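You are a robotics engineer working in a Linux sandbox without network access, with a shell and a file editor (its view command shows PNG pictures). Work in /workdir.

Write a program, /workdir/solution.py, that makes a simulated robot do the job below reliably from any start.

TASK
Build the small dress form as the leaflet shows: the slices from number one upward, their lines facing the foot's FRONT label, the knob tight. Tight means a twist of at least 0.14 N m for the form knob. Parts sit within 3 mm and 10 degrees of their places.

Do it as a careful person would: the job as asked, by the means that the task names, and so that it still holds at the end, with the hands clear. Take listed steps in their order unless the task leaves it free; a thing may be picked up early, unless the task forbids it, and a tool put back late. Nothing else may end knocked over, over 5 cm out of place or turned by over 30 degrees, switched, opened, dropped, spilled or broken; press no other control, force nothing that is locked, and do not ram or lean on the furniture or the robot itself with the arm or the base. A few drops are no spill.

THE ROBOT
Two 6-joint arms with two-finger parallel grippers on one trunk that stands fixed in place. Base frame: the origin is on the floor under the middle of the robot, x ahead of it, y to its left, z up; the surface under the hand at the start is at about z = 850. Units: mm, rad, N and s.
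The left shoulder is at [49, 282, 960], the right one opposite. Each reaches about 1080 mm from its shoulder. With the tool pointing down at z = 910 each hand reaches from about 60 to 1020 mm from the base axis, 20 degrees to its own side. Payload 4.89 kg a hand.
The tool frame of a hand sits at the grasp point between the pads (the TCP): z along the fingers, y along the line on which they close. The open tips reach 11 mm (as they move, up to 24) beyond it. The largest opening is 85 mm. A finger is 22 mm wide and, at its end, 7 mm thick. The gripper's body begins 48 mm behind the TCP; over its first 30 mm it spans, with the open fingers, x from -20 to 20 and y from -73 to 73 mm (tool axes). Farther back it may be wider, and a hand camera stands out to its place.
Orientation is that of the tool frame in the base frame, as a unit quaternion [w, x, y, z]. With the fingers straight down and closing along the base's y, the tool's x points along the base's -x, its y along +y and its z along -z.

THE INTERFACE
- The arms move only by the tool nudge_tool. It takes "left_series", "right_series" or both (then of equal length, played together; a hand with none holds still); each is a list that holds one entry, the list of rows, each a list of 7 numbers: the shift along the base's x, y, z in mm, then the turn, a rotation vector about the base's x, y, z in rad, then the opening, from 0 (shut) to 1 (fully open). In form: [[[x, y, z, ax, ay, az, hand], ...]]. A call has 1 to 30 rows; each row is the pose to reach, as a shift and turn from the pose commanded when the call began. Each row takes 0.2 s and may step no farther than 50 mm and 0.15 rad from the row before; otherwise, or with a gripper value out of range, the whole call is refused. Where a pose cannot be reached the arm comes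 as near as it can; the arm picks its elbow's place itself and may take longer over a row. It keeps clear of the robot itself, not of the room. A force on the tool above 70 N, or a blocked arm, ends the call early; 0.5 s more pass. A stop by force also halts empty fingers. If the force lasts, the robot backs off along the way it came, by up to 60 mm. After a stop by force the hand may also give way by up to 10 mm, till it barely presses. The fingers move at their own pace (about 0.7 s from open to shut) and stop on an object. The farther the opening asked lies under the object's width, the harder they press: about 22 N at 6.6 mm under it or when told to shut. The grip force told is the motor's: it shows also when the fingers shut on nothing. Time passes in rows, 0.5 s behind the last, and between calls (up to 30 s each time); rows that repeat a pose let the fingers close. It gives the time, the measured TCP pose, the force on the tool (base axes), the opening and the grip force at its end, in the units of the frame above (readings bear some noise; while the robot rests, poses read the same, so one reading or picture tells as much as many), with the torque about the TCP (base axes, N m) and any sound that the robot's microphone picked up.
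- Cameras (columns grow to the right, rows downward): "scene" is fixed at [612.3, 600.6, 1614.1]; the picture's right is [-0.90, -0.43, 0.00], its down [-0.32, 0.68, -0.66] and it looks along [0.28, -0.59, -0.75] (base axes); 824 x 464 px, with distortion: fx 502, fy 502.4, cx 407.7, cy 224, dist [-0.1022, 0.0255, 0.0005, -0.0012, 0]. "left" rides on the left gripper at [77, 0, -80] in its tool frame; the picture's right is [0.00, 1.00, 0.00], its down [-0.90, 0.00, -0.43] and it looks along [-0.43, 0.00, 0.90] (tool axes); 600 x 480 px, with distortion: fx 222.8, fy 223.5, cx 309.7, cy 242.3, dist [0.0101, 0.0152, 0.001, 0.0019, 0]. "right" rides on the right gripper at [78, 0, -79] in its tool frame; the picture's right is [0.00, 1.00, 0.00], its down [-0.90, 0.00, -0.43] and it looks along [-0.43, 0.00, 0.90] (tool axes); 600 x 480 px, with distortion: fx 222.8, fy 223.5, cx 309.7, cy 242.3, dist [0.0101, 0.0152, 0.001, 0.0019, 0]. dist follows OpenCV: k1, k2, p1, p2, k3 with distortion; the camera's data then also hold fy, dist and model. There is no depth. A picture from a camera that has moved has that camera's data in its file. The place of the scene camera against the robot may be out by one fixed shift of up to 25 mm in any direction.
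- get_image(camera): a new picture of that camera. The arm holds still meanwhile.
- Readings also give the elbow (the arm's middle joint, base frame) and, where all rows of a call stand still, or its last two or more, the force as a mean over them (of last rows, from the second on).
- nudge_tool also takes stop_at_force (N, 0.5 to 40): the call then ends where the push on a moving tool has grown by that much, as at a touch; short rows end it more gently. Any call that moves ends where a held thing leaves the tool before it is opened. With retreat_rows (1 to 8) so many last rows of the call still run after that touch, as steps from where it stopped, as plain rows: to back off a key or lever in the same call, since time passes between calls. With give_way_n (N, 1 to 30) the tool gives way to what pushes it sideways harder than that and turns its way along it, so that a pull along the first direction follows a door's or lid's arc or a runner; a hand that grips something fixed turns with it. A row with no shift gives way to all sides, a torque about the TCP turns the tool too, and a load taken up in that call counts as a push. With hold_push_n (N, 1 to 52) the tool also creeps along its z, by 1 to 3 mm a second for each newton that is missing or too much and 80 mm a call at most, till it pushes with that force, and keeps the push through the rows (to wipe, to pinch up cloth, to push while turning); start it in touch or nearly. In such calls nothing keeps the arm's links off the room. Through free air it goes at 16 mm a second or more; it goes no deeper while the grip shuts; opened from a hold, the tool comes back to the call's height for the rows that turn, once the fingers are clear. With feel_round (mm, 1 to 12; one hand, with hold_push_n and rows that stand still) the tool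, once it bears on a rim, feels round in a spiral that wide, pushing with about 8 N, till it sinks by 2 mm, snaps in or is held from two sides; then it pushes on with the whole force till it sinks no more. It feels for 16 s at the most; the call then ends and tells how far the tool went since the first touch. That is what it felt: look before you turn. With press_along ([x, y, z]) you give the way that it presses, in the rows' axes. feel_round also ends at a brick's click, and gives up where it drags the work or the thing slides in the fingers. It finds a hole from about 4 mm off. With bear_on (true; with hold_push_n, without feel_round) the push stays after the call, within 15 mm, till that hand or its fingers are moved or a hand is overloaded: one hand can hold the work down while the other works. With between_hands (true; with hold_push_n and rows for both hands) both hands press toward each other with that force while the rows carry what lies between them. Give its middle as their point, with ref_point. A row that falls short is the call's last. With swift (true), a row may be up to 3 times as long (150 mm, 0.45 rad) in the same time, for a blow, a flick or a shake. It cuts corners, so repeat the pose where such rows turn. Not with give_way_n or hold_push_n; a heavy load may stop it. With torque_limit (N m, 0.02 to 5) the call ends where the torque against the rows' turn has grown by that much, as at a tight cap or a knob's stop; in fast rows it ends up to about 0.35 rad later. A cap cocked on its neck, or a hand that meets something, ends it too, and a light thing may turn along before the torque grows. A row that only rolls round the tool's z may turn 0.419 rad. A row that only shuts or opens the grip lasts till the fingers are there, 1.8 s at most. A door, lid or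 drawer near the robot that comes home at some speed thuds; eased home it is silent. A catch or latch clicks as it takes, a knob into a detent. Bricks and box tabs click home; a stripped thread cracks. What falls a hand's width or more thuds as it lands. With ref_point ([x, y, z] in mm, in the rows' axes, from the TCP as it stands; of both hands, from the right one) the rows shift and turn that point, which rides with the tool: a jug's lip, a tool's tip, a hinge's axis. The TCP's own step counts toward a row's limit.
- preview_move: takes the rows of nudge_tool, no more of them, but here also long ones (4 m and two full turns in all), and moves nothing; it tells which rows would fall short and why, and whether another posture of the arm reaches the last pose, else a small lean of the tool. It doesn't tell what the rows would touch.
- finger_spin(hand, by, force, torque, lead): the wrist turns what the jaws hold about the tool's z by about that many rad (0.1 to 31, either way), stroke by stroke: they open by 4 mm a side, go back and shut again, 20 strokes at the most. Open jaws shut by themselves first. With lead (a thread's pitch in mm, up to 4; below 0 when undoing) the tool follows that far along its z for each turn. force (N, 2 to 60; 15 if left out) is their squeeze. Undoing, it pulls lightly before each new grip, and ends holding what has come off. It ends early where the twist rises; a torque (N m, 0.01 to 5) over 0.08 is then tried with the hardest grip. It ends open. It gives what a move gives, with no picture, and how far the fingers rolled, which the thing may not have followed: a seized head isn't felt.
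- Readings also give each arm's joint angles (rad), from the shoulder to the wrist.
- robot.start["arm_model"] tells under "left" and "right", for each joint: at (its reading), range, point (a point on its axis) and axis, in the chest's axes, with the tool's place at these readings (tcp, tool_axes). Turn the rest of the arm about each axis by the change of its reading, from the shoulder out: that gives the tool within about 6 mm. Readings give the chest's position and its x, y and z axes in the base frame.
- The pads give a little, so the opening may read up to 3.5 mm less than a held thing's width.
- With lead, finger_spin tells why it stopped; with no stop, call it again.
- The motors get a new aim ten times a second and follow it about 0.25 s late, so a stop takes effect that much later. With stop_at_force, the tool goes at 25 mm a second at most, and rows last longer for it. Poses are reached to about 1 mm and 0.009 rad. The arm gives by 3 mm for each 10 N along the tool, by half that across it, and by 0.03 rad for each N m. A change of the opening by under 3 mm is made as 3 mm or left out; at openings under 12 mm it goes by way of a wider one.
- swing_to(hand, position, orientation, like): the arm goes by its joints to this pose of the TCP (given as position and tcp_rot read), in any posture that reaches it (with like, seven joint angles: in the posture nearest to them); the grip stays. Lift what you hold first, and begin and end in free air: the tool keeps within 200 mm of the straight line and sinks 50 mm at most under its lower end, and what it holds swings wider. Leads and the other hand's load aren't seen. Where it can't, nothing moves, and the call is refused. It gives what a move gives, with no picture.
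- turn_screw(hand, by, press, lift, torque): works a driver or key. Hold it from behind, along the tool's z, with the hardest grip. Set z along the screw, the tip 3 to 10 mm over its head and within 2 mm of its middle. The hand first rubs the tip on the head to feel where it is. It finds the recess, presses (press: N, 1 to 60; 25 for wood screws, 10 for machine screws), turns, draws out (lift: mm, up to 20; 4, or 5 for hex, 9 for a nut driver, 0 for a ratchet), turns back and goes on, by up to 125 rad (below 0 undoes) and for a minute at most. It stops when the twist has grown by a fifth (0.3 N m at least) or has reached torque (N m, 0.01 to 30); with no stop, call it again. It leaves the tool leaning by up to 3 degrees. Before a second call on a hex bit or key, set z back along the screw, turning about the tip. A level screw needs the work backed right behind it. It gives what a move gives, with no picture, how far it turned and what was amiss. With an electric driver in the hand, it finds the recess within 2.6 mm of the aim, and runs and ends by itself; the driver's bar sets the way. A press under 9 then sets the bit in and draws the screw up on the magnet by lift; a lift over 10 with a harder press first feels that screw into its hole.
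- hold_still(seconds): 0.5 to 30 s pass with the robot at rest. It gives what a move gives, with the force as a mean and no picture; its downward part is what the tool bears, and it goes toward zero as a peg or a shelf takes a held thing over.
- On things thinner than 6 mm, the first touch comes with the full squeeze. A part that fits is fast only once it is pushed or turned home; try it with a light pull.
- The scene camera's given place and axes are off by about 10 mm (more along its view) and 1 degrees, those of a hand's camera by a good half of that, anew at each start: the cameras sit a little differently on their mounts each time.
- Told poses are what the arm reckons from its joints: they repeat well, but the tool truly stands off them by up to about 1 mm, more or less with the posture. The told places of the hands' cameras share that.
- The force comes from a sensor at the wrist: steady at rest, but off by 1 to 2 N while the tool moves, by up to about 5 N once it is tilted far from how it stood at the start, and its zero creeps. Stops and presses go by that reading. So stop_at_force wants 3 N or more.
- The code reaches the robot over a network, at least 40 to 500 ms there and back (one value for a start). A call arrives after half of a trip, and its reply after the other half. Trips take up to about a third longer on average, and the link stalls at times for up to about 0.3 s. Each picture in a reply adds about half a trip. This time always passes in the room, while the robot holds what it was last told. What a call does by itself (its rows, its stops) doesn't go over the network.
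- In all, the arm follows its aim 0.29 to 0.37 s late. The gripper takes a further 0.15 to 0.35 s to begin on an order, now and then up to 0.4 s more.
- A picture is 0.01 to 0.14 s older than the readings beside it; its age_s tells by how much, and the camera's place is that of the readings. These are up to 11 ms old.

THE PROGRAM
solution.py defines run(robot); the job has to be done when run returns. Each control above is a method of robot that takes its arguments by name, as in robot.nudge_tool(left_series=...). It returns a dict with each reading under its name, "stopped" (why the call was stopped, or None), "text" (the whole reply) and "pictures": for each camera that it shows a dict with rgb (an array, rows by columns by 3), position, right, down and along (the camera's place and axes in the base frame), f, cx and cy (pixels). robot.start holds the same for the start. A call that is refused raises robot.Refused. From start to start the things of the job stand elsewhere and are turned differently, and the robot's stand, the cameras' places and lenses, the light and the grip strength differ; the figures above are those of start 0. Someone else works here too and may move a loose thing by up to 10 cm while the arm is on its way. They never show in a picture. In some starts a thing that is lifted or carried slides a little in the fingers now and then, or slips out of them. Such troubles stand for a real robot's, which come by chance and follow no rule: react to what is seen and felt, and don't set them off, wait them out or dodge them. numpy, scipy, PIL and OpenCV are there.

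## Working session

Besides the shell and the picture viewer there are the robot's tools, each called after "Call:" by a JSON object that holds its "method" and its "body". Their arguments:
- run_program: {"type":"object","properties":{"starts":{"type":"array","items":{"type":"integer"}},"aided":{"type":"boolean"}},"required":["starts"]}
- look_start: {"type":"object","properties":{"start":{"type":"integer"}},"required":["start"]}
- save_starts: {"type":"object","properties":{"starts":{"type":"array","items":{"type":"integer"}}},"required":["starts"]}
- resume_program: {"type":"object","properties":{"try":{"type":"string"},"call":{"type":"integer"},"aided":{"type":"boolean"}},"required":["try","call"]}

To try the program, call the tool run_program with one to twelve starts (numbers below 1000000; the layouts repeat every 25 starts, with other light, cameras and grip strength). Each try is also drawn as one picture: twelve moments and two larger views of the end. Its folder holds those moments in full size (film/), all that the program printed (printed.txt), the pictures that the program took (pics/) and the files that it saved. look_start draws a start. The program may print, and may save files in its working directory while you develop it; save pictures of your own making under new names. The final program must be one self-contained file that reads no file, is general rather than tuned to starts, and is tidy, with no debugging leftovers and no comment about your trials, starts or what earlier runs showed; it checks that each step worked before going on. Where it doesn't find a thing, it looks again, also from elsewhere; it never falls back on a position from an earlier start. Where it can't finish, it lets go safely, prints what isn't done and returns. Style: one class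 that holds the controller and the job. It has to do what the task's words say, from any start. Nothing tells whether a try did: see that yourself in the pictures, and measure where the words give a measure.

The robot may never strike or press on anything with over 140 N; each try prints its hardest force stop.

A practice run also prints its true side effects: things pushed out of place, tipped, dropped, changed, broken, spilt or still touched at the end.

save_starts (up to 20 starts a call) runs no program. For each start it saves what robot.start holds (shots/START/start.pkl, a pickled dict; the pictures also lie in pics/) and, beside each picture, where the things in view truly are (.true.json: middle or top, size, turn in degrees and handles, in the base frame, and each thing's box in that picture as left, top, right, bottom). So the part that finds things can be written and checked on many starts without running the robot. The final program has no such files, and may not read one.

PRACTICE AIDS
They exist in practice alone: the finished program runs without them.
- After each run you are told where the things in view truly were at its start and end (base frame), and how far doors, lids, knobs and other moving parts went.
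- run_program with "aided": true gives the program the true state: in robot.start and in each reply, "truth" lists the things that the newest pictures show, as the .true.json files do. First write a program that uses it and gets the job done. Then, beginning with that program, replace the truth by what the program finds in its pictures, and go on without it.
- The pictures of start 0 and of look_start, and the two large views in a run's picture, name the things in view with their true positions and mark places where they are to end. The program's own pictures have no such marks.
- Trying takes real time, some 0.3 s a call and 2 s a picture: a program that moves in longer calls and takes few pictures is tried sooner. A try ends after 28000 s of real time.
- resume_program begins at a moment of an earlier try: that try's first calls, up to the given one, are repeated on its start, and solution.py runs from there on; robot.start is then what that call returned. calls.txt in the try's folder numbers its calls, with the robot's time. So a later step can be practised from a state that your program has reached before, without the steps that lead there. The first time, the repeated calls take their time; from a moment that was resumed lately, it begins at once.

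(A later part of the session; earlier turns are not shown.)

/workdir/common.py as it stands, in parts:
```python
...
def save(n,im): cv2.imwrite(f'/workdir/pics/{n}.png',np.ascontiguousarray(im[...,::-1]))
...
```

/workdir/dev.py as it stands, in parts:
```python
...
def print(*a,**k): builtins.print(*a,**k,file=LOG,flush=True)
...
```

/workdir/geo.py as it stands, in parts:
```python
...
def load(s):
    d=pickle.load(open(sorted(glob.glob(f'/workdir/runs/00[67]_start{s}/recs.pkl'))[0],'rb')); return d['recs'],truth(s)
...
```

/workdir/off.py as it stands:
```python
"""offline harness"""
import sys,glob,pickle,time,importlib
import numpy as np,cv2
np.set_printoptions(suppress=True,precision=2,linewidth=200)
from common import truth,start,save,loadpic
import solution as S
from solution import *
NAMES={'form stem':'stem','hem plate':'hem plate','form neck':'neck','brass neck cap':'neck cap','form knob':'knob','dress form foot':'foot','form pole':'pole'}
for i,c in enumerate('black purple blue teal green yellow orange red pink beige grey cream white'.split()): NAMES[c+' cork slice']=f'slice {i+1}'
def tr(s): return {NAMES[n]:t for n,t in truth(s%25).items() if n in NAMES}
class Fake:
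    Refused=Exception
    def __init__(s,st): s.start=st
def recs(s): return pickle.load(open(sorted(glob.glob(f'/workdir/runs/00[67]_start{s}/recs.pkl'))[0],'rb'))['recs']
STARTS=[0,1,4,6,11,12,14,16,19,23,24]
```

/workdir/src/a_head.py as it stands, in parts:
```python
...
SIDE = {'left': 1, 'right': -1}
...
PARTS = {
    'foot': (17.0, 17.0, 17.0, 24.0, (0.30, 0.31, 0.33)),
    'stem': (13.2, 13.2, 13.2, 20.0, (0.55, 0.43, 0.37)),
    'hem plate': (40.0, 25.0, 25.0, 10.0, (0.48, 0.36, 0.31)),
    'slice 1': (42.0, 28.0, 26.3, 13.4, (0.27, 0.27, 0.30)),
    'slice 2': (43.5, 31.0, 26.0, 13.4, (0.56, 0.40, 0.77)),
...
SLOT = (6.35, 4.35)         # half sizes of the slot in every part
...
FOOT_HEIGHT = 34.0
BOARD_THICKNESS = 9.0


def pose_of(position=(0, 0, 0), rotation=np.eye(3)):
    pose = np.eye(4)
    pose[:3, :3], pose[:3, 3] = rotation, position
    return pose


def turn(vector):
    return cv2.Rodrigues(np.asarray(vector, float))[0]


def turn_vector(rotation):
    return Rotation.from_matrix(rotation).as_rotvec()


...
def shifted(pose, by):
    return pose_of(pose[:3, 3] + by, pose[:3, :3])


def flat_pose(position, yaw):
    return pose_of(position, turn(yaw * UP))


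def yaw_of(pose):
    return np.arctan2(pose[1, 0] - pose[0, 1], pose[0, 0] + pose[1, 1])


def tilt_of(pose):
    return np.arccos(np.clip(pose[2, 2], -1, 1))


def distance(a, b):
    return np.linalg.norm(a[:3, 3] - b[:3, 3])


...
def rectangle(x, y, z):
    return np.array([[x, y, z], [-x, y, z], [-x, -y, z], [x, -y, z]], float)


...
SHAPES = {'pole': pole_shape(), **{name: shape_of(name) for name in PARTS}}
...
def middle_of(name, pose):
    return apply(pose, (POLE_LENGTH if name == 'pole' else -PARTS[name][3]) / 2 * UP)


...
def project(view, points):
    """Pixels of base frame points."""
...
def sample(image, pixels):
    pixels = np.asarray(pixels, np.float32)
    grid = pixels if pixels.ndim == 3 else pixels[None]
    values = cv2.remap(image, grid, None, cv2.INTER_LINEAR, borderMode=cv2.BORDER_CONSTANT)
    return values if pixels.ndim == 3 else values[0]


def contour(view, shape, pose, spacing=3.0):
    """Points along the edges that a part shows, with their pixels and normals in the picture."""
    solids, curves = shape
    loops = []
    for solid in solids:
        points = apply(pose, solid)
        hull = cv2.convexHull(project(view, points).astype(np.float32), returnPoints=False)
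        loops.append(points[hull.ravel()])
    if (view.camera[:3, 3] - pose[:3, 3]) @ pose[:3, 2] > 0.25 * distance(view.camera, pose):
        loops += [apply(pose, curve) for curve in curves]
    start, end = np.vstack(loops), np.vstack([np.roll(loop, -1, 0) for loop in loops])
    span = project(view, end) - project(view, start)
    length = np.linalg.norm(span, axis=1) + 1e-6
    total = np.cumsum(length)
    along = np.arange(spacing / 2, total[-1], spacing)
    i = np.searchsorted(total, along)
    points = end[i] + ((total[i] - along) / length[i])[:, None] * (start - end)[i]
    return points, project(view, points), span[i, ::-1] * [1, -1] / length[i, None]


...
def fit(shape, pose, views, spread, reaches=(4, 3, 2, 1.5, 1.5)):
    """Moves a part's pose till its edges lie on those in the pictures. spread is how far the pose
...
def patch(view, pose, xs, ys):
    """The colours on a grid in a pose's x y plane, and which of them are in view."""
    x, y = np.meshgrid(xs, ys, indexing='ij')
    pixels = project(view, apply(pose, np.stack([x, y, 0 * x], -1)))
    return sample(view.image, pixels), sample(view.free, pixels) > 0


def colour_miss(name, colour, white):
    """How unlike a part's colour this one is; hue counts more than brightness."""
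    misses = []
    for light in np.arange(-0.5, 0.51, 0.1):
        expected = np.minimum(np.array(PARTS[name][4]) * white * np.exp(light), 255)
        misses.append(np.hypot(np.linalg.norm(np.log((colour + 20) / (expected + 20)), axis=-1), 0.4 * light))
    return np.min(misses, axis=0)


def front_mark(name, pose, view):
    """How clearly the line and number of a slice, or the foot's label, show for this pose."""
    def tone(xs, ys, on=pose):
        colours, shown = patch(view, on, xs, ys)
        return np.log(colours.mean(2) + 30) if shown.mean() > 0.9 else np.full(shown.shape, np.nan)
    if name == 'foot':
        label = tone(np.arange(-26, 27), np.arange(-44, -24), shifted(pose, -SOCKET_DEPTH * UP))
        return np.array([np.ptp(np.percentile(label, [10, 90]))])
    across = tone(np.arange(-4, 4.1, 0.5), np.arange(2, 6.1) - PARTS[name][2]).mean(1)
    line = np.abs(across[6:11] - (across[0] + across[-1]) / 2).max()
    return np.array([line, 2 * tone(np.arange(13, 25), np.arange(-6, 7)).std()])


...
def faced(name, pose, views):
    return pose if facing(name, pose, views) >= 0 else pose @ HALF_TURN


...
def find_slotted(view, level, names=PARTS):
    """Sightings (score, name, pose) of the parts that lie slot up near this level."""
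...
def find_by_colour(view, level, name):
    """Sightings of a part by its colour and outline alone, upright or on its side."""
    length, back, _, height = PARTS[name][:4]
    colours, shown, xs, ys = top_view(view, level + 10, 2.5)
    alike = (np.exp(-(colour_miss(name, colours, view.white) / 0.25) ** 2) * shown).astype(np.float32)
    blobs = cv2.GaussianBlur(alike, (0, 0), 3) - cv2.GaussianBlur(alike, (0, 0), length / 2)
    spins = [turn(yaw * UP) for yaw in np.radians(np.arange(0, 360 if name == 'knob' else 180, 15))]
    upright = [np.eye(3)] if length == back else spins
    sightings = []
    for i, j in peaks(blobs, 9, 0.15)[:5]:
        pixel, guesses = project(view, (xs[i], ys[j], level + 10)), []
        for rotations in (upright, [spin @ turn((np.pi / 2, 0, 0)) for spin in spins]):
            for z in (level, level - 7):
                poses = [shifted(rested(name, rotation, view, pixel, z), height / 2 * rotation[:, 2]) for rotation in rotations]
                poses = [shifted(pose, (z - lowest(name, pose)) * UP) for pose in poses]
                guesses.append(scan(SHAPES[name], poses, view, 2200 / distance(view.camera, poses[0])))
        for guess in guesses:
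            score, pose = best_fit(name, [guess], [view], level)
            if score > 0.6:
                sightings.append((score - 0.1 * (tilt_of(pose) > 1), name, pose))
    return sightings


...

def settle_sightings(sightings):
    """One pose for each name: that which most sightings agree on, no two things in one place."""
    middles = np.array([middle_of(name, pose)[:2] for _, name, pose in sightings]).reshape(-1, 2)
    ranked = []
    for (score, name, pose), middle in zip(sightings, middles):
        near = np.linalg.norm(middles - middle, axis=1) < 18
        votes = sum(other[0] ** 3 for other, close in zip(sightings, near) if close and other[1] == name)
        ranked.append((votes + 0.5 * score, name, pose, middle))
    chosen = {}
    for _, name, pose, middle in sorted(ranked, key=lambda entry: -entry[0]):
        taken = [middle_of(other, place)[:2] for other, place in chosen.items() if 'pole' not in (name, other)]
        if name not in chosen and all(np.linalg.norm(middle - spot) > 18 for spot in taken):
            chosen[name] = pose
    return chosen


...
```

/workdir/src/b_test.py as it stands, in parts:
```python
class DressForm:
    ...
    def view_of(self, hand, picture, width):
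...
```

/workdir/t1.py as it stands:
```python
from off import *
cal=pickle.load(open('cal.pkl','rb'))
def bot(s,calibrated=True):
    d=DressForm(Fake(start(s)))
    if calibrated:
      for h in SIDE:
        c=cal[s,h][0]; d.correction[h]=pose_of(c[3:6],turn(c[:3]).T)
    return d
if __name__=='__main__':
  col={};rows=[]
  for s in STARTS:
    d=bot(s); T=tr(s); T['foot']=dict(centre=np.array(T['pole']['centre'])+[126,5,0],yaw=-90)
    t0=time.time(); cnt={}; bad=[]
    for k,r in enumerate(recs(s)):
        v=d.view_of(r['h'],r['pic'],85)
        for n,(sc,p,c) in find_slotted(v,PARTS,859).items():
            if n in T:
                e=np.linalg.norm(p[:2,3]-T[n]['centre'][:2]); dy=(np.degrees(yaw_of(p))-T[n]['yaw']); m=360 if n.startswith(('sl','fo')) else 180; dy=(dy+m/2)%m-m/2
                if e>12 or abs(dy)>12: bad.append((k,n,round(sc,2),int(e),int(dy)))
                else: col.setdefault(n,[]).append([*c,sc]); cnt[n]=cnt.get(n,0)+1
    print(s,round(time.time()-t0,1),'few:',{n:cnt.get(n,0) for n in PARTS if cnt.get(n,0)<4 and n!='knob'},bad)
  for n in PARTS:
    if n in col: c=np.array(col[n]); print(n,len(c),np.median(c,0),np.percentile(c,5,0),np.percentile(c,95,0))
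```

View /workdir/pics/a.png

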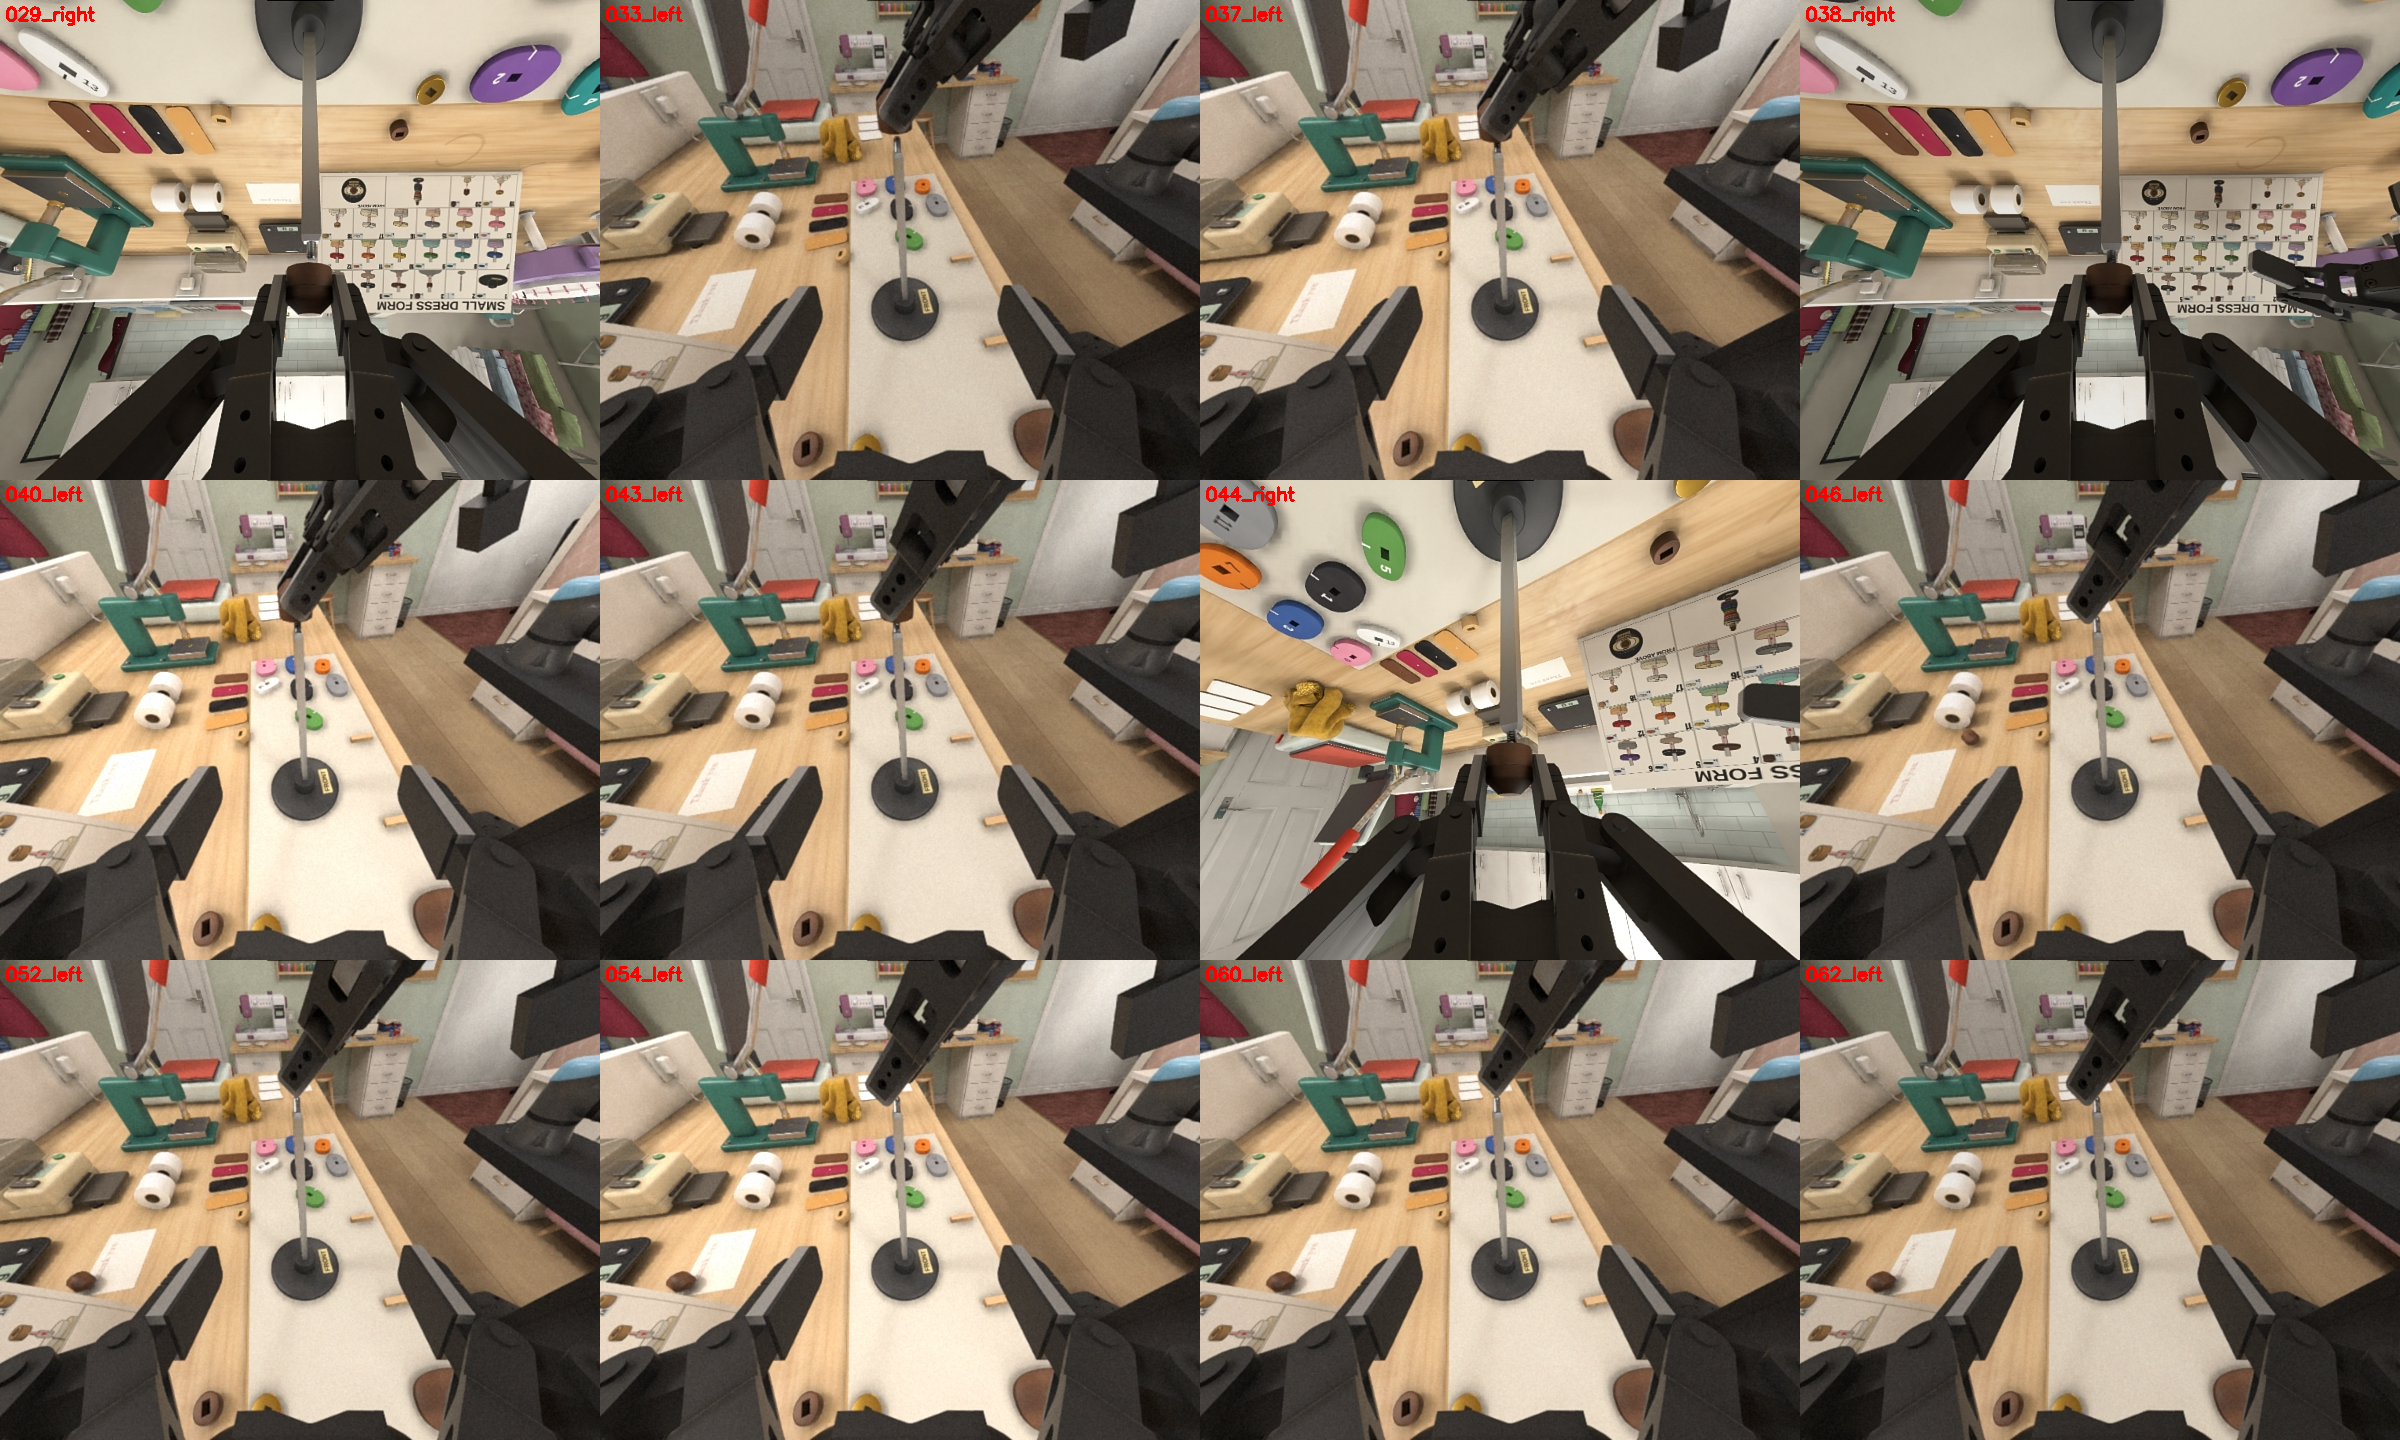

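```bash
cd /workdir && cat > t7.py <<'E'
from t1 import *
ims=[]
for s in (23,24,14,0):
    d=bot(s); V=[d.view_of(r['h'],r['pic'],85) for r in recs(s)]
    centre=np.array([800,0,859.])
    xs, ys = np.arange(-390, 391, 3.0), np.arange(-720, 721, 3.0)
    row=[]
    for W in (V,[V[0],V[9]]):
        votes = np.zeros((len(xs), len(ys)))
        for view in W:
            colours, shown = patch(view, pose_of(centre), xs, ys)
            x, y = np.meshgrid(xs + centre[0] - view.camera[0, 3], ys + centre[1] - view.camera[1, 3], indexing='ij')
            shown &= np.hypot(x, y) < 1.5 * (view.camera[2, 3] - centre[2])
            tint = np.log((colours + 10) / (view.white + 10))
            votes += shown * np.where((np.ptp(tint, axis=2) < 0.1) & (tint.mean(2) > -0.6), 1, -0.7)
        row.append(np.dstack([np.clip(128+60*votes,0,255).astype(np.uint8)]*3))
    row.append(patch(V[9],pose_of(centre),xs,ys)[0].astype(np.uint8))
    print(s,[v.white.round() for v in V[::4]])
    ims.append(np.hstack(row))
save('a',np.vstack(ims))
E
python3 t7.py
```

```text
23 [array([253., 243., 214.], dtype=float32), array([234., 223., 200.], dtype=float32), array([235., 224., 202.], dtype=float32), array([254., 254., 244.], dtype=float32), array([254., 254., 238.], dtype=float32)]
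24 [array([254., 245., 223.], dtype=float32), array([245., 232., 212.], dtype=float32), array([254., 247., 226.], dtype=float32), array([251., 254., 243.], dtype=float32), array([244., 248., 236.], dtype=float32)]
14 [array([210., 202., 178.], dtype=float32), array([200., 191., 170.], dtype=float32), array([186., 176., 157.], dtype=float32), array([254., 254., 251.], dtype=float32), array([255., 254., 220.], dtype=float32)]
0 [array([194., 177., 153.], dtype=float32), array([186., 170., 149.], dtype=float32), array([183., 166., 145.], dtype=float32), array([207., 188., 163.], dtype=float32), array([211., 192., 167.], dtype=float32)]
```

View /workdir/pics/a.png

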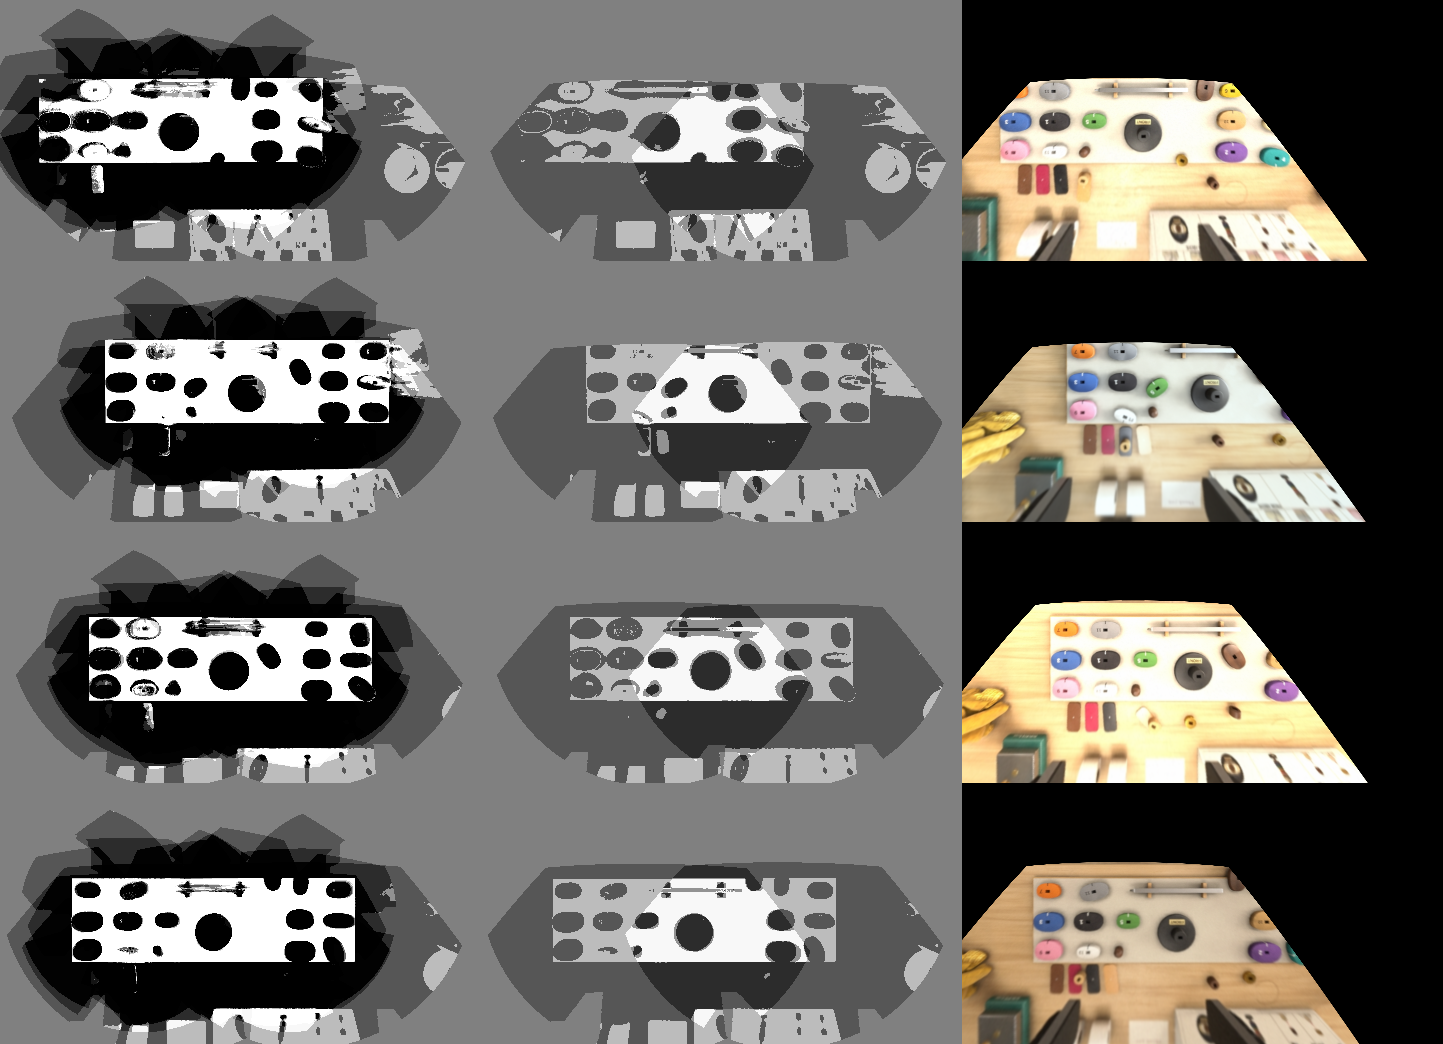

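```bash
cd /workdir && python3 - <<'E'
s=open('src/a_head.py').read()
a=s.index('def settle_sightings(')
new='''def near_views(views, name, pose):
    """Those views that show a place from near by."""
    middle = middle_of(name, pose)
    shown = [view for view in views if sample(view.free, project(view, middle[None]))[0]]
    ranges = [np.linalg.norm(view.camera[:3, 3] - middle) for view in shown]
    return [view for view, away in zip(shown, ranges) if away < min(ranges) + 170]


def refined(name, pose, views):
    """A part's pose from all these views together, and the share of its edges that match."""
    pose = fit(SHAPES[name], pose, views, (5, 5, 4, 0.15, 0.15, 0.2), (5, 4, 3, 2, 2))[0]
    return fit(SHAPES[name], faced(name, pose, views), views, (3, 3, 3, 0.1, 0.1, 0.1), (2, 1.5, 1.5))


def settle(sightings, views):
    """One pose for each name: that which best fits all views, with no two things in one place."""
    groups = []
    for score, name, pose in sorted(sightings, key=lambda sighting: -sighting[0]):
        middle = middle_of(name, pose)[:2]
        group = next((g for g in groups if g.name == name and np.linalg.norm(g.middle - middle) < 18), None)
        if group is None:
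            groups.append(group := SimpleNamespace(name=name, middle=middle, poses=[], votes=0.0))
        group.poses.append(pose)
        group.votes += score ** 3
    for group in groups:
        near = near_views(views, group.name, group.poses[0])
        group.pose, share = max((refined(group.name, pose, near) for pose in group.poses[:3]), key=lambda f: f[1])
        group.score = share + 0.25 * np.tanh(group.votes) if share > 0.4 else 0
    chosen = {}
    for group in sorted(groups, key=lambda group: -group.score):
        middle = middle_of(group.name, group.pose)
        if group.score and group.name not in chosen and all(
                np.linalg.norm(middle - middle_of(*thing)) > 12 for thing in chosen.items()):
            chosen[group.name] = group.pose
    return chosen


def find_board(views, centre):
    """Pose of the white board, which lies within some 250 mm of this point."""
    xs, ys = np.arange(-390, 391, 3.0), np.arange(-720, 721, 3.0)
    votes = np.zeros((len(xs), len(ys)), np.float32)
    for view in views:
        colours, shown = patch(view, pose_of(centre), xs, ys)
        x, y = np.meshgrid(xs + centre[0] - view.camera[0, 3], ys + centre[1] - view.camera[1, 3], indexing='ij')
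        shown &= np.hypot(x, y) < 1.5 * (view.camera[2, 3] - centre[2])
        tint = np.log((colours + 10) / (view.white + 10))
        votes += shown * np.where((np.ptp(tint, axis=2) < 0.1) & (tint.mean(2) > -0.6), 1, -1)
    places = []
    for degrees in np.arange(-15, 15.1, 0.5):
        spin = cv2.getRotationMatrix2D((len(ys) // 2, len(xs) // 2), -degrees, 1)
        image = cv2.warpAffine(np.clip(votes, -2, 2), spin, votes.shape[::-1])
        inner, whole, outer = (cv2.boxFilter(image, -1, [int(size / 3) * 2 + 1 + rim for size in BOARD[::-1]], normalize=False)
                               for rim in (-6, 0, 6))
        score = 2 * whole - 0.95 * inner - outer
        row, column = np.unravel_index(score.argmax(), score.shape)
        places.append((score.max(), np.radians(degrees), xs[row], ys[column]))
    _, yaw, x, y = max(places)
    return flat_pose(centre, yaw) @ pose_of((x, y, 0))


def slot_marks(view, sightings):
    """Name, place and pixel of each slot that a view shows clearly."""
    marks = []
    for score, name, pose in sightings:
        pose, share = fit(([], [rectangle(*SLOT, 0)]), pose, [view], (2, 2, 0.1, 0.01, 0.01, 0.1), (1.5, 1.5, 1))
        if score > 0.6 and share > 0.6 and tilt_of(pose) < 0.05:
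            marks.append(SimpleNamespace(view=view, name=name, place=pose[:3, 3], pixel=project(view, pose[:3, 3])))
    return marks

'''
s=s[:a]+new
s=s.replace("BOARD_THICKNESS = 9.0\n","BOARD = (126.0, 426.0)      # half sizes of the white board\nBOARD_THICKNESS = 9.0\nTABLE = 850.0\n")
s=s.replace('''    start, end = np.vstack(loops), np.vstack([np.roll(loop, -1, 0) for loop in loops])
''','''    if not loops:
        return np.zeros((1, 3)), np.zeros((1, 2)), np.zeros((1, 2))
    start, end = np.vstack(loops), np.vstack([np.roll(loop, -1, 0) for loop in loops])
''')
open('src/a_head.py','w').write(s)
s=open('src/b_test.py').read()
s+='''
    def calibrate(self, marks):
        """Finds how each camera truly sits on its hand, and how the two arms' reckonings differ,
        from slots that were seen from several places."""
        middles = {mark.name: np.median([m.place for m in marks if m.name == mark.name], axis=0) for mark in marks}
        marks = [mark for mark in marks if np.linalg.norm(mark.place - middles[mark.name]) < 25]
        names = sorted(middles)
        by_view = {}
        for mark in marks:
            by_view.setdefault(id(mark.view), []).append(mark)
        guess = np.concatenate([np.zeros(15)] + [middles[name] for name in names])
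        spread = np.r_[np.tile([6, 6, 6, 0.015, 0.015, 0.015], 2), 2, 2, 2, np.full(3 * len(names), 40)]

        def misses(values):
            self.correction = {hand: pose_of(v[:3], turn(v[3:])) for hand, v in zip(SIDE, values[:12].reshape(2, 6))}
            self.offset = {hand: side * values[12:15] / 2 for hand, side in SIDE.items()}
            places, errors = dict(zip(names, values[15:].reshape(-1, 3))), [0.3 * (values - guess) / spread]
            for group in by_view.values():
                view = self.placed(group[0].view)
                errors.append((project(view, [places[m.name] for m in group]) - [m.pixel for m in group]).ravel())
            return np.concatenate(errors)

        values = guess
        for scale in (3.0, 0.4):
            values = least_squares(misses, values, loss='cauchy', f_scale=scale, x_scale=spread, max_nfev=25).x
        return np.median(np.abs(misses(values)[len(guess):])), len(marks)

    def placed(self, view):
        told = shifted(view.told, self.offset[view.hand])
        view.camera, view.tool = told @ self.correction[view.hand], told @ np.linalg.inv(self.mount[view.hand])
        return view
'''
open('src/b_test.py','w').write(s)
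E
cat src/a_head.py src/b_test.py > solution.py
cat > t2.py <<'E'
from t1 import *
from multiprocessing import Pool
cv2.setNumThreads(1)
def one(s):
    d=bot(s,False); t=[time.time()]
    V=[d.view_of(r['h'],r['pic'],85) for r in recs(s)]
    B0=find_board([V[0],V[9]],np.array([800,0,859.]))
    A=[find_slotted(v,859) for v in V]; t.append(time.time())
    old=[v.camera for v in V]; raw=A
    q=d.calibrate([m for v,a in zip(V,A) for m in slot_marks(v,a)]); t.append(time.time())
    A=[find_slotted(v,859) for v in V]
    for k in (10,11,12,14): A[k]+=find_by_colour(V[k],859,'knob')
    if s==14:
        for k in (1,2,3,5): A[k]+=find_by_colour(V[k],859,'stem')
    t.append(time.time())
    C=settle(sum(A,[]),V); t.append(time.time())
    B=find_board(V,B0[:3,3])
    return C,A,np.diff(t),B0,B,q,d.correction,d.offset
if __name__=='__main__':
    pickle.dump(dict(zip(STARTS,Pool(2).map(one,STARTS))),open('det.pkl','wb'))
E
cat > t3.py <<'E'
from t1 import *
D=pickle.load(open('det.pkl','rb'))
for s,(C,A,t,B0,B,q,cor,off) in D.items():
    T=tr(s); T['foot']=dict(centre=np.array(T['pole']['centre'])+[126,0,0],yaw=-90); msg=[]; zs=[]
    for n in PARTS:
        if n not in C: msg.append('MISSING '+n); continue
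        p=C[n]; m=middle_of(n,p)
        if n.startswith('sl'): zs.append(p[2,3])
        if n in T:
            e=np.linalg.norm(m[:2]-T[n]['centre'][:2]); md=360 if n[:2] in('sl','fo') else 180; dy=(np.degrees(yaw_of(p))-T[n]['yaw']+md/2)%md-md/2
            if e>3 or abs(dy)>4: msg.append(f'OFF {n} {e:.0f} {dy:.0f}')
        if n in('neck','knob','neck cap','foot') or tilt_of(p)>0.08: msg.append(f'{n}{m.round().astype(int)} t{np.degrees(tilt_of(p)):.0f}')
    dc=[np.r_[(cor[h][:3,3]-cal[s,h][0][3:6]),np.degrees(turn_vector(cor[h][:3,:3])+cal[s,h][0][:3])].round(1) for h in SIDE]
    print(s,t.round(),(B0[:2,3]-T['foot']['centre'][:2]).round(),(B[:2,3]-T['foot']['centre'][:2]).round(),np.round(q,2),2*off['left'].round(1),'z',np.mean(zs).round(1),np.std(zs).round(1),*dc,'\n    ','; '.join(msg))
E
time python3 t2.py; python3 t3.py
```

```text
0 [14.  3. 15.  2.] [-34.   8.] [-34.   5.] [ 0.07 89.  ] [ 1.4  0.4 -0.2] z 871.4 0.5 [-0.1 -0.2  0.  -0.   0.  -0. ] [ 0.  -0.2 -0.1 -0.1  0.  -0. ] 
     OFF foot 6 -1; foot[855 -80 880] t1; OFF slice 9 6 -1; OFF slice 10 3 0; neck[ 988 -365  863] t1; neck cap[993 144 855] t1; knob[ 908 -250  871] t8
1 [15.  2. 18.  2.] [-36.   2.] [-33.   5.] [ 0.07 88.  ] [ 1.4 -1.2  0.8] z 871.1 0.8 [-0.   0.1  0.   0.   0.  -0. ] [-0.  -0.1 -0.1 -0.   0.  -0. ] 
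     OFF foot 6 0; foot[855 -80 879] t1; OFF slice 9 6 -0; OFF slice 10 3 -0; neck[ 961 -211  862] t24; neck cap[925  86 863] t1; knob[ 918 -263  871] t4
4 [17.  2. 17.  2.] [-32.   0.] [-35.   6.] [ 0.07 87.  ] [0.2 1.2 2. ] z 870.7 0.5 [ 0.1  0.1  0.   0.  -0.   0. ] [-0.1  0.   0.1  0.   0.   0. ] 
     OFF foot 6 -1; foot[805 -30 879] t1; OFF slice 9 5 -0; OFF slice 10 4 1; neck[945 -93 860] t12; neck cap[949 105 854] t1; knob[ 841 -211  870] t4
6 [14.  1. 16.  2.] [-41.   8.] [-35.   8.] [ 0.08 89.  ] [1.  1.  1.4] z 870.9 0.6 [ 0.  -0.1  0.1 -0.  -0.   0. ] [-0.1  0.   0.1  0.   0.  -0. ] 
     OFF foot 6 1; foot[805  70 879] t0; MISSING hem plate; OFF slice 9 6 0; OFF slice 10 4 0; neck[ 954 -300  861] t2; neck cap[949 306 855] t1; knob[ 858 -101  871] t4
11 [17.  2. 17.  2.] [-41.  -1.] [-35.   5.] [ 0.08 83.  ] [-0.4 -0.2  1. ] z 871.1 0.7 [-0.  -0.1 -0.1 -0.   0.  -0. ] [-0.   0.1 -0.   0.   0.  -0. ] 
     OFF foot 5 -0; foot[805 -30 879] t1; MISSING hem plate; OFF slice 2 3 0; OFF slice 9 5 -1; OFF slice 10 3 1; neck[958 -88 857] t2; neck cap[858  84 863] t2; knob[ 840 -187  871] t3
12 [17.  4. 20.  3.] [-32.  14.] [-35.   5.] [ 0.09 90.  ] [0.2 0.4 0.6] z 870.8 0.8 [-0.  -0.1  0.1 -0.   0.  -0. ] [-0.1  0.2  0.   0.1  0.  -0. ] 
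     OFF foot 6 -0; foot[855 -80 879] t1; OFF slice 9 7 1; neck[ 967 -414  861] t2; neck cap[977  27 854] t2; knob[ 891 -244  871] t7
14 [19.  2. 18.  2.] [-34.   3.] [-34.   6.] [ 0.07 83.  ] [-1.6  0.2  0.6] z 870.9 0.6 [-0.  -0.1 -0.1 -0.   0.   0. ] [-0.1  0.1  0.1  0.   0.  -0. ] 
     OFF foot 6 -0; foot[855 -30 879] t1; stem[976  93 863] t86; OFF slice 9 6 -1; OFF slice 10 3 0; neck[1013 -148  862] t2; neck cap[1013  -35  854] t1; knob[ 908 -200  871] t5
16 [21.  3. 19.  3.] [-32.   8.] [-35.   5.] [ 0.07 91.  ] [ 2.  -1.   0.8] z 871.2 0.8 [ 0.1 -0.   0.1  0.  -0.  -0. ] [-0.1  0.   0.2  0.   0.   0. ] 
     OFF foot 6 0; foot[805  70 879] t0; OFF slice 9 4 1; OFF slice 10 3 0; neck[ 949 -309  862] t3; neck cap[931 190 855] t1; knob[ 858 -100  872] t3
19 [20.  3. 21.  2.] [-37.   4.] [-34.   7.] [ 0.08 89.  ] [-0.2 -1.4  0.4] z 871.0 0.8 [-0.  0. -0.  0. -0.  0.] [ 0.  0. -0.  0. -0.  0.] 
     OFF foot 6 1; foot[855  20 879] t0; OFF slice 2 3 0; OFF slice 9 5 0; OFF slice 10 3 1; neck[1002 -121  858] t1; neck cap[977 194 855] t3; knob[ 908 -150  871] t4
23 [18.  2. 19.  2.] [-38.  -4.] [-35.   5.] [ 0.07 84.  ] [1.2 0.4 2. ] z 871.6 0.8 [-0.1 -0.   0.1 -0.   0.   0. ] [ 0.1  0.1 -0.   0.  -0.  -0. ] 
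     OFF foot 6 -0; foot[ 805 -179  880] t1; stem[956  29 860] t5; OFF slice 2 3 -0; OFF slice 9 6 -0; OFF slice 10 3 1; neck[ 942 -354  862] t2; neck cap[885 -65 864] t1; knob[ 858 -349  872] t6
24 [21.  3. 20.  3.] [-32.   9.] [-32.   6.] [ 0.07 89.  ] [-0.4 -0.6 -0.6] z 870.6 1.0 [-0.1 -0.1  0.1 -0.   0.   0. ] [ 0.1 -0.2  0.3 -0.  -0.  -0. ] 
     OFF foot 6 1; foot[805  21 879] t0; OFF slice 9 7 2; OFF slice 10 4 1; neck[ 960 -231  861] t2; neck cap[948 237 854] t1; knob[ 858 -149  871] t6
real	4m3.729s
user	7m12.561s
sys	0m1.513s
```

```bash
cd /workdir && cat > t8.py <<'E'
from t1 import *
rows=[]
for s in (6,11):
    d=bot(s); R=recs(s); c=np.array(tr(s)['hem plate']['centre']); ims=[]; A=[]; V=[]
    for k in range(9):
        r=R[k]; v=d.view_of(r['h'],r['pic'],85); V.append(v); u=project(v,c)
        im=r['pic']['rgb'].copy(); t0=time.time()
        a=find_by_colour(v,859,'hem plate'); A+=a
        print(s,k,round(time.time()-t0,1),[(round(sc,2),(middle_of(n,p)-c).round().tolist()) for sc,n,p in a])
        ims.append(cv2.resize(cv2.getRectSubPix(im,(150,150),tuple(map(float,u))),None,fx=1.5,fy=1.5))
    print(settle(A,V))
    rows.append(np.hstack(ims))
save('a',np.vstack(rows))
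E
python3 t8.py
```

```text
6 0 0.3 [(np.float64(0.53), [23.0, 25.0, 13.0])]
6 1 0.3 []
6 2 0.3 []
6 3 0.5 []
6 4 0.4 []
6 5 0.5 []
6 6 0.5 []
6 7 0.6 []
6 8 0.4 []
{}
11 0 0.3 []
11 1 0.3 [(np.float64(0.51), [356.0, -354.0, 13.0])]
11 2 0.4 []
11 3 0.5 []
11 4 0.4 []
11 5 0.7 []
11 6 0.5 []
11 7 0.6 []
11 8 0.4 []
{}
```

View /workdir/pics/a.png

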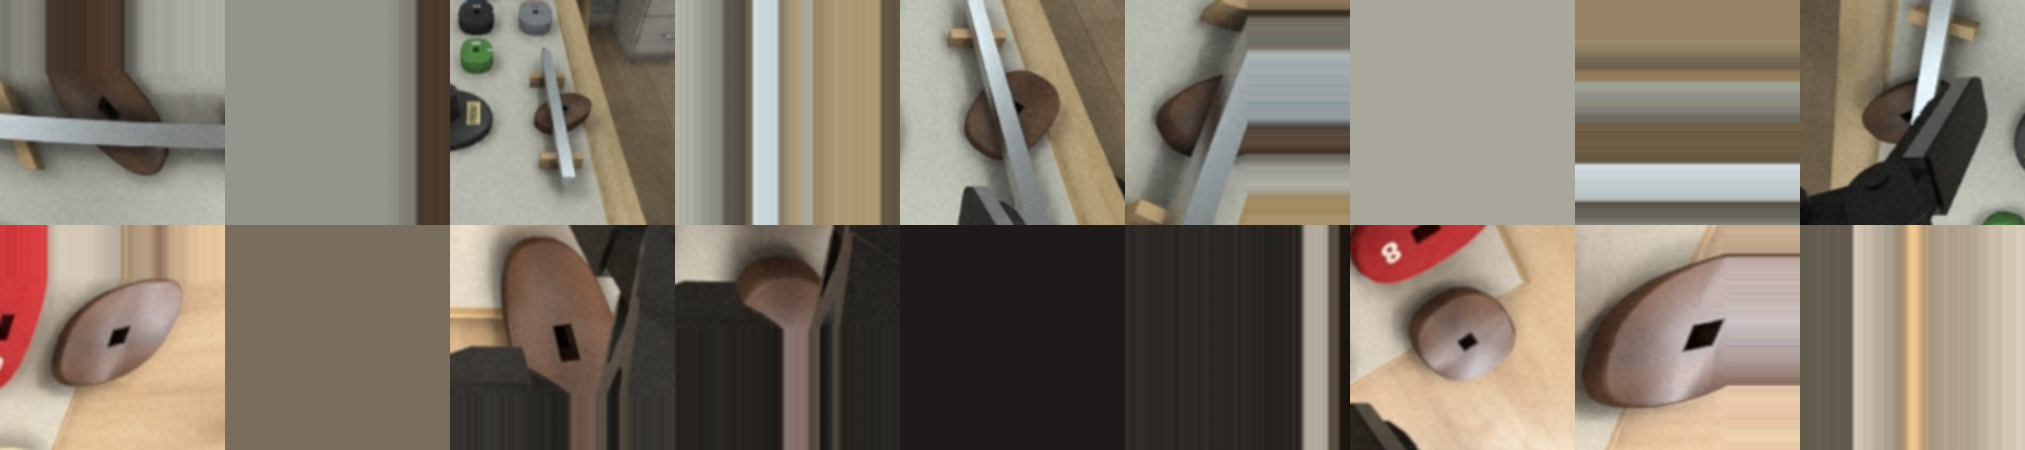

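```bash
cd /workdir && python3 - <<'E'
s=open('src/a_head.py').read()
a=s.index('def colour_miss('); b=s.index('def front_mark(')
s=s[:a]+'''def colour_miss(name, colour, white):
    """How unlike a part's colour this one is; hue counts more than brightness or glare."""
    misses = []
    for light, glare in [(light, 0) for light in np.arange(-0.5, 0.51, 0.1)] + [(-0.2, 0.15), (0, 0.15), (0, 0.3)]:
        expected = np.minimum((np.array(PARTS[name][4]) * np.exp(light) + glare) * white, 255)
        misses.append(np.hypot(np.linalg.norm(np.log((colour + 20) / (expected + 20)), axis=-1), 0.4 * light - 0.6 * glare))
    return np.min(misses, axis=0)


'''+s[b:]
s=s.replace("cv2.GaussianBlur(alike, (0, 0), 3) -","cv2.GaussianBlur(alike, (0, 0), back / 4) -")
s=s.replace("2200 / distance(view.camera, poses[0])","(1500 + 50 * length) / distance(view.camera, poses[0])")
s=s.replace("""            if score > 0.6:
                sightings.append((score - 0.1 * (tilt_of""","""            if score > 0.5:
                sightings.append((score - 0.1 * (tilt_of""")
open('src/a_head.py','w').write(s)
E
cat src/a_head.py src/b_test.py > solution.py; python3 t8.py
cat > t9.py <<'E'
from t1 import *
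D=pickle.load(open('det.pkl','rb'))
rows=[]
for name in ['hem plate','stem','neck','neck cap','knob','foot']:
    L=[]
    for s in (0,1,16,19,24,4):
        d=bot(s); d.correction=D[s][6]; p=shifted(D[s][0][name],0)
        V=[d.view_of(r['h'],r['pic'],85) for r in recs(s)]
        V=sorted(near_views(V,name,p),key=lambda v:distance(v.camera,p))
        p,sh=refined(name,p,V)
        v=V[0]; u=project(v,middle_of(name,p)); k=int(min(8,distance(v.camera,p)*(1.5 if PARTS[name][0]<20 and name!='foot' else 0.6)/40))
        M=np.array([[k,0,150-k*u[0]],[0,k,150-k*u[1]]],float)
        im=cv2.warpAffine(v.image,M,(300,300),flags=cv2.INTER_CUBIC).clip(0,255).astype(np.uint8)
        for q in contour(v,SHAPES[name],p)[1]: cv2.circle(im,tuple((M@[*q,1]).round().astype(int)),1,(0,255,0),-1)
        cv2.putText(im,f'{sh:.2f}',(5,20),0,0.6,(255,0,0),2); L.append(im)
    rows.append(np.hstack(L))
save('a',np.vstack(rows))
E
python3 t9.py
```

```text
6 0 0.4 [(np.float64(0.74), [12.0, 17.0, 20.0]), (np.float64(0.69), [12.0, 10.0, 15.0]), (np.float64(0.68), [13.0, 92.0, 21.0]), (np.float64(0.65), [12.0, 91.0, 14.0])]
6 1 0.4 []
6 2 0.6 []
6 3 1.1 [(np.float64(0.61), [103.0, 267.0, -2.0])]
6 4 0.7 []
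6 5 0.9 []
6 6 0.9 []
6 7 0.5 []
6 8 0.7 []
{'hem plate': array([[  0.01,  -1.  ,  -0.03, 769.91],
       [  1.  ,   0.01,   0.03, 327.94],
       [ -0.03,  -0.03,   1.  , 869.02],
       [  0.  ,   0.  ,   0.  ,   1.  ]])}
11 0 0.5 [(np.float64(0.68), [-6.0, -351.0, 21.0]), (np.float64(0.66), [-7.0, -353.0, 14.0])]
11 1 0.4 []
11 2 0.6 []
11 3 1.4 []
11 4 0.7 []
11 5 1.2 []
11 6 0.9 []
11 7 0.7 []
11 8 0.6 []
{'hem plate': array([[ -0.02,   0.04,   1.  , 686.28],
       [  0.99,   0.14,   0.01,  59.5 ],
       [ -0.14,   0.99,  -0.04, 900.91],
       [  0.  ,   0.  ,   0.  ,   1.  ]])}
```

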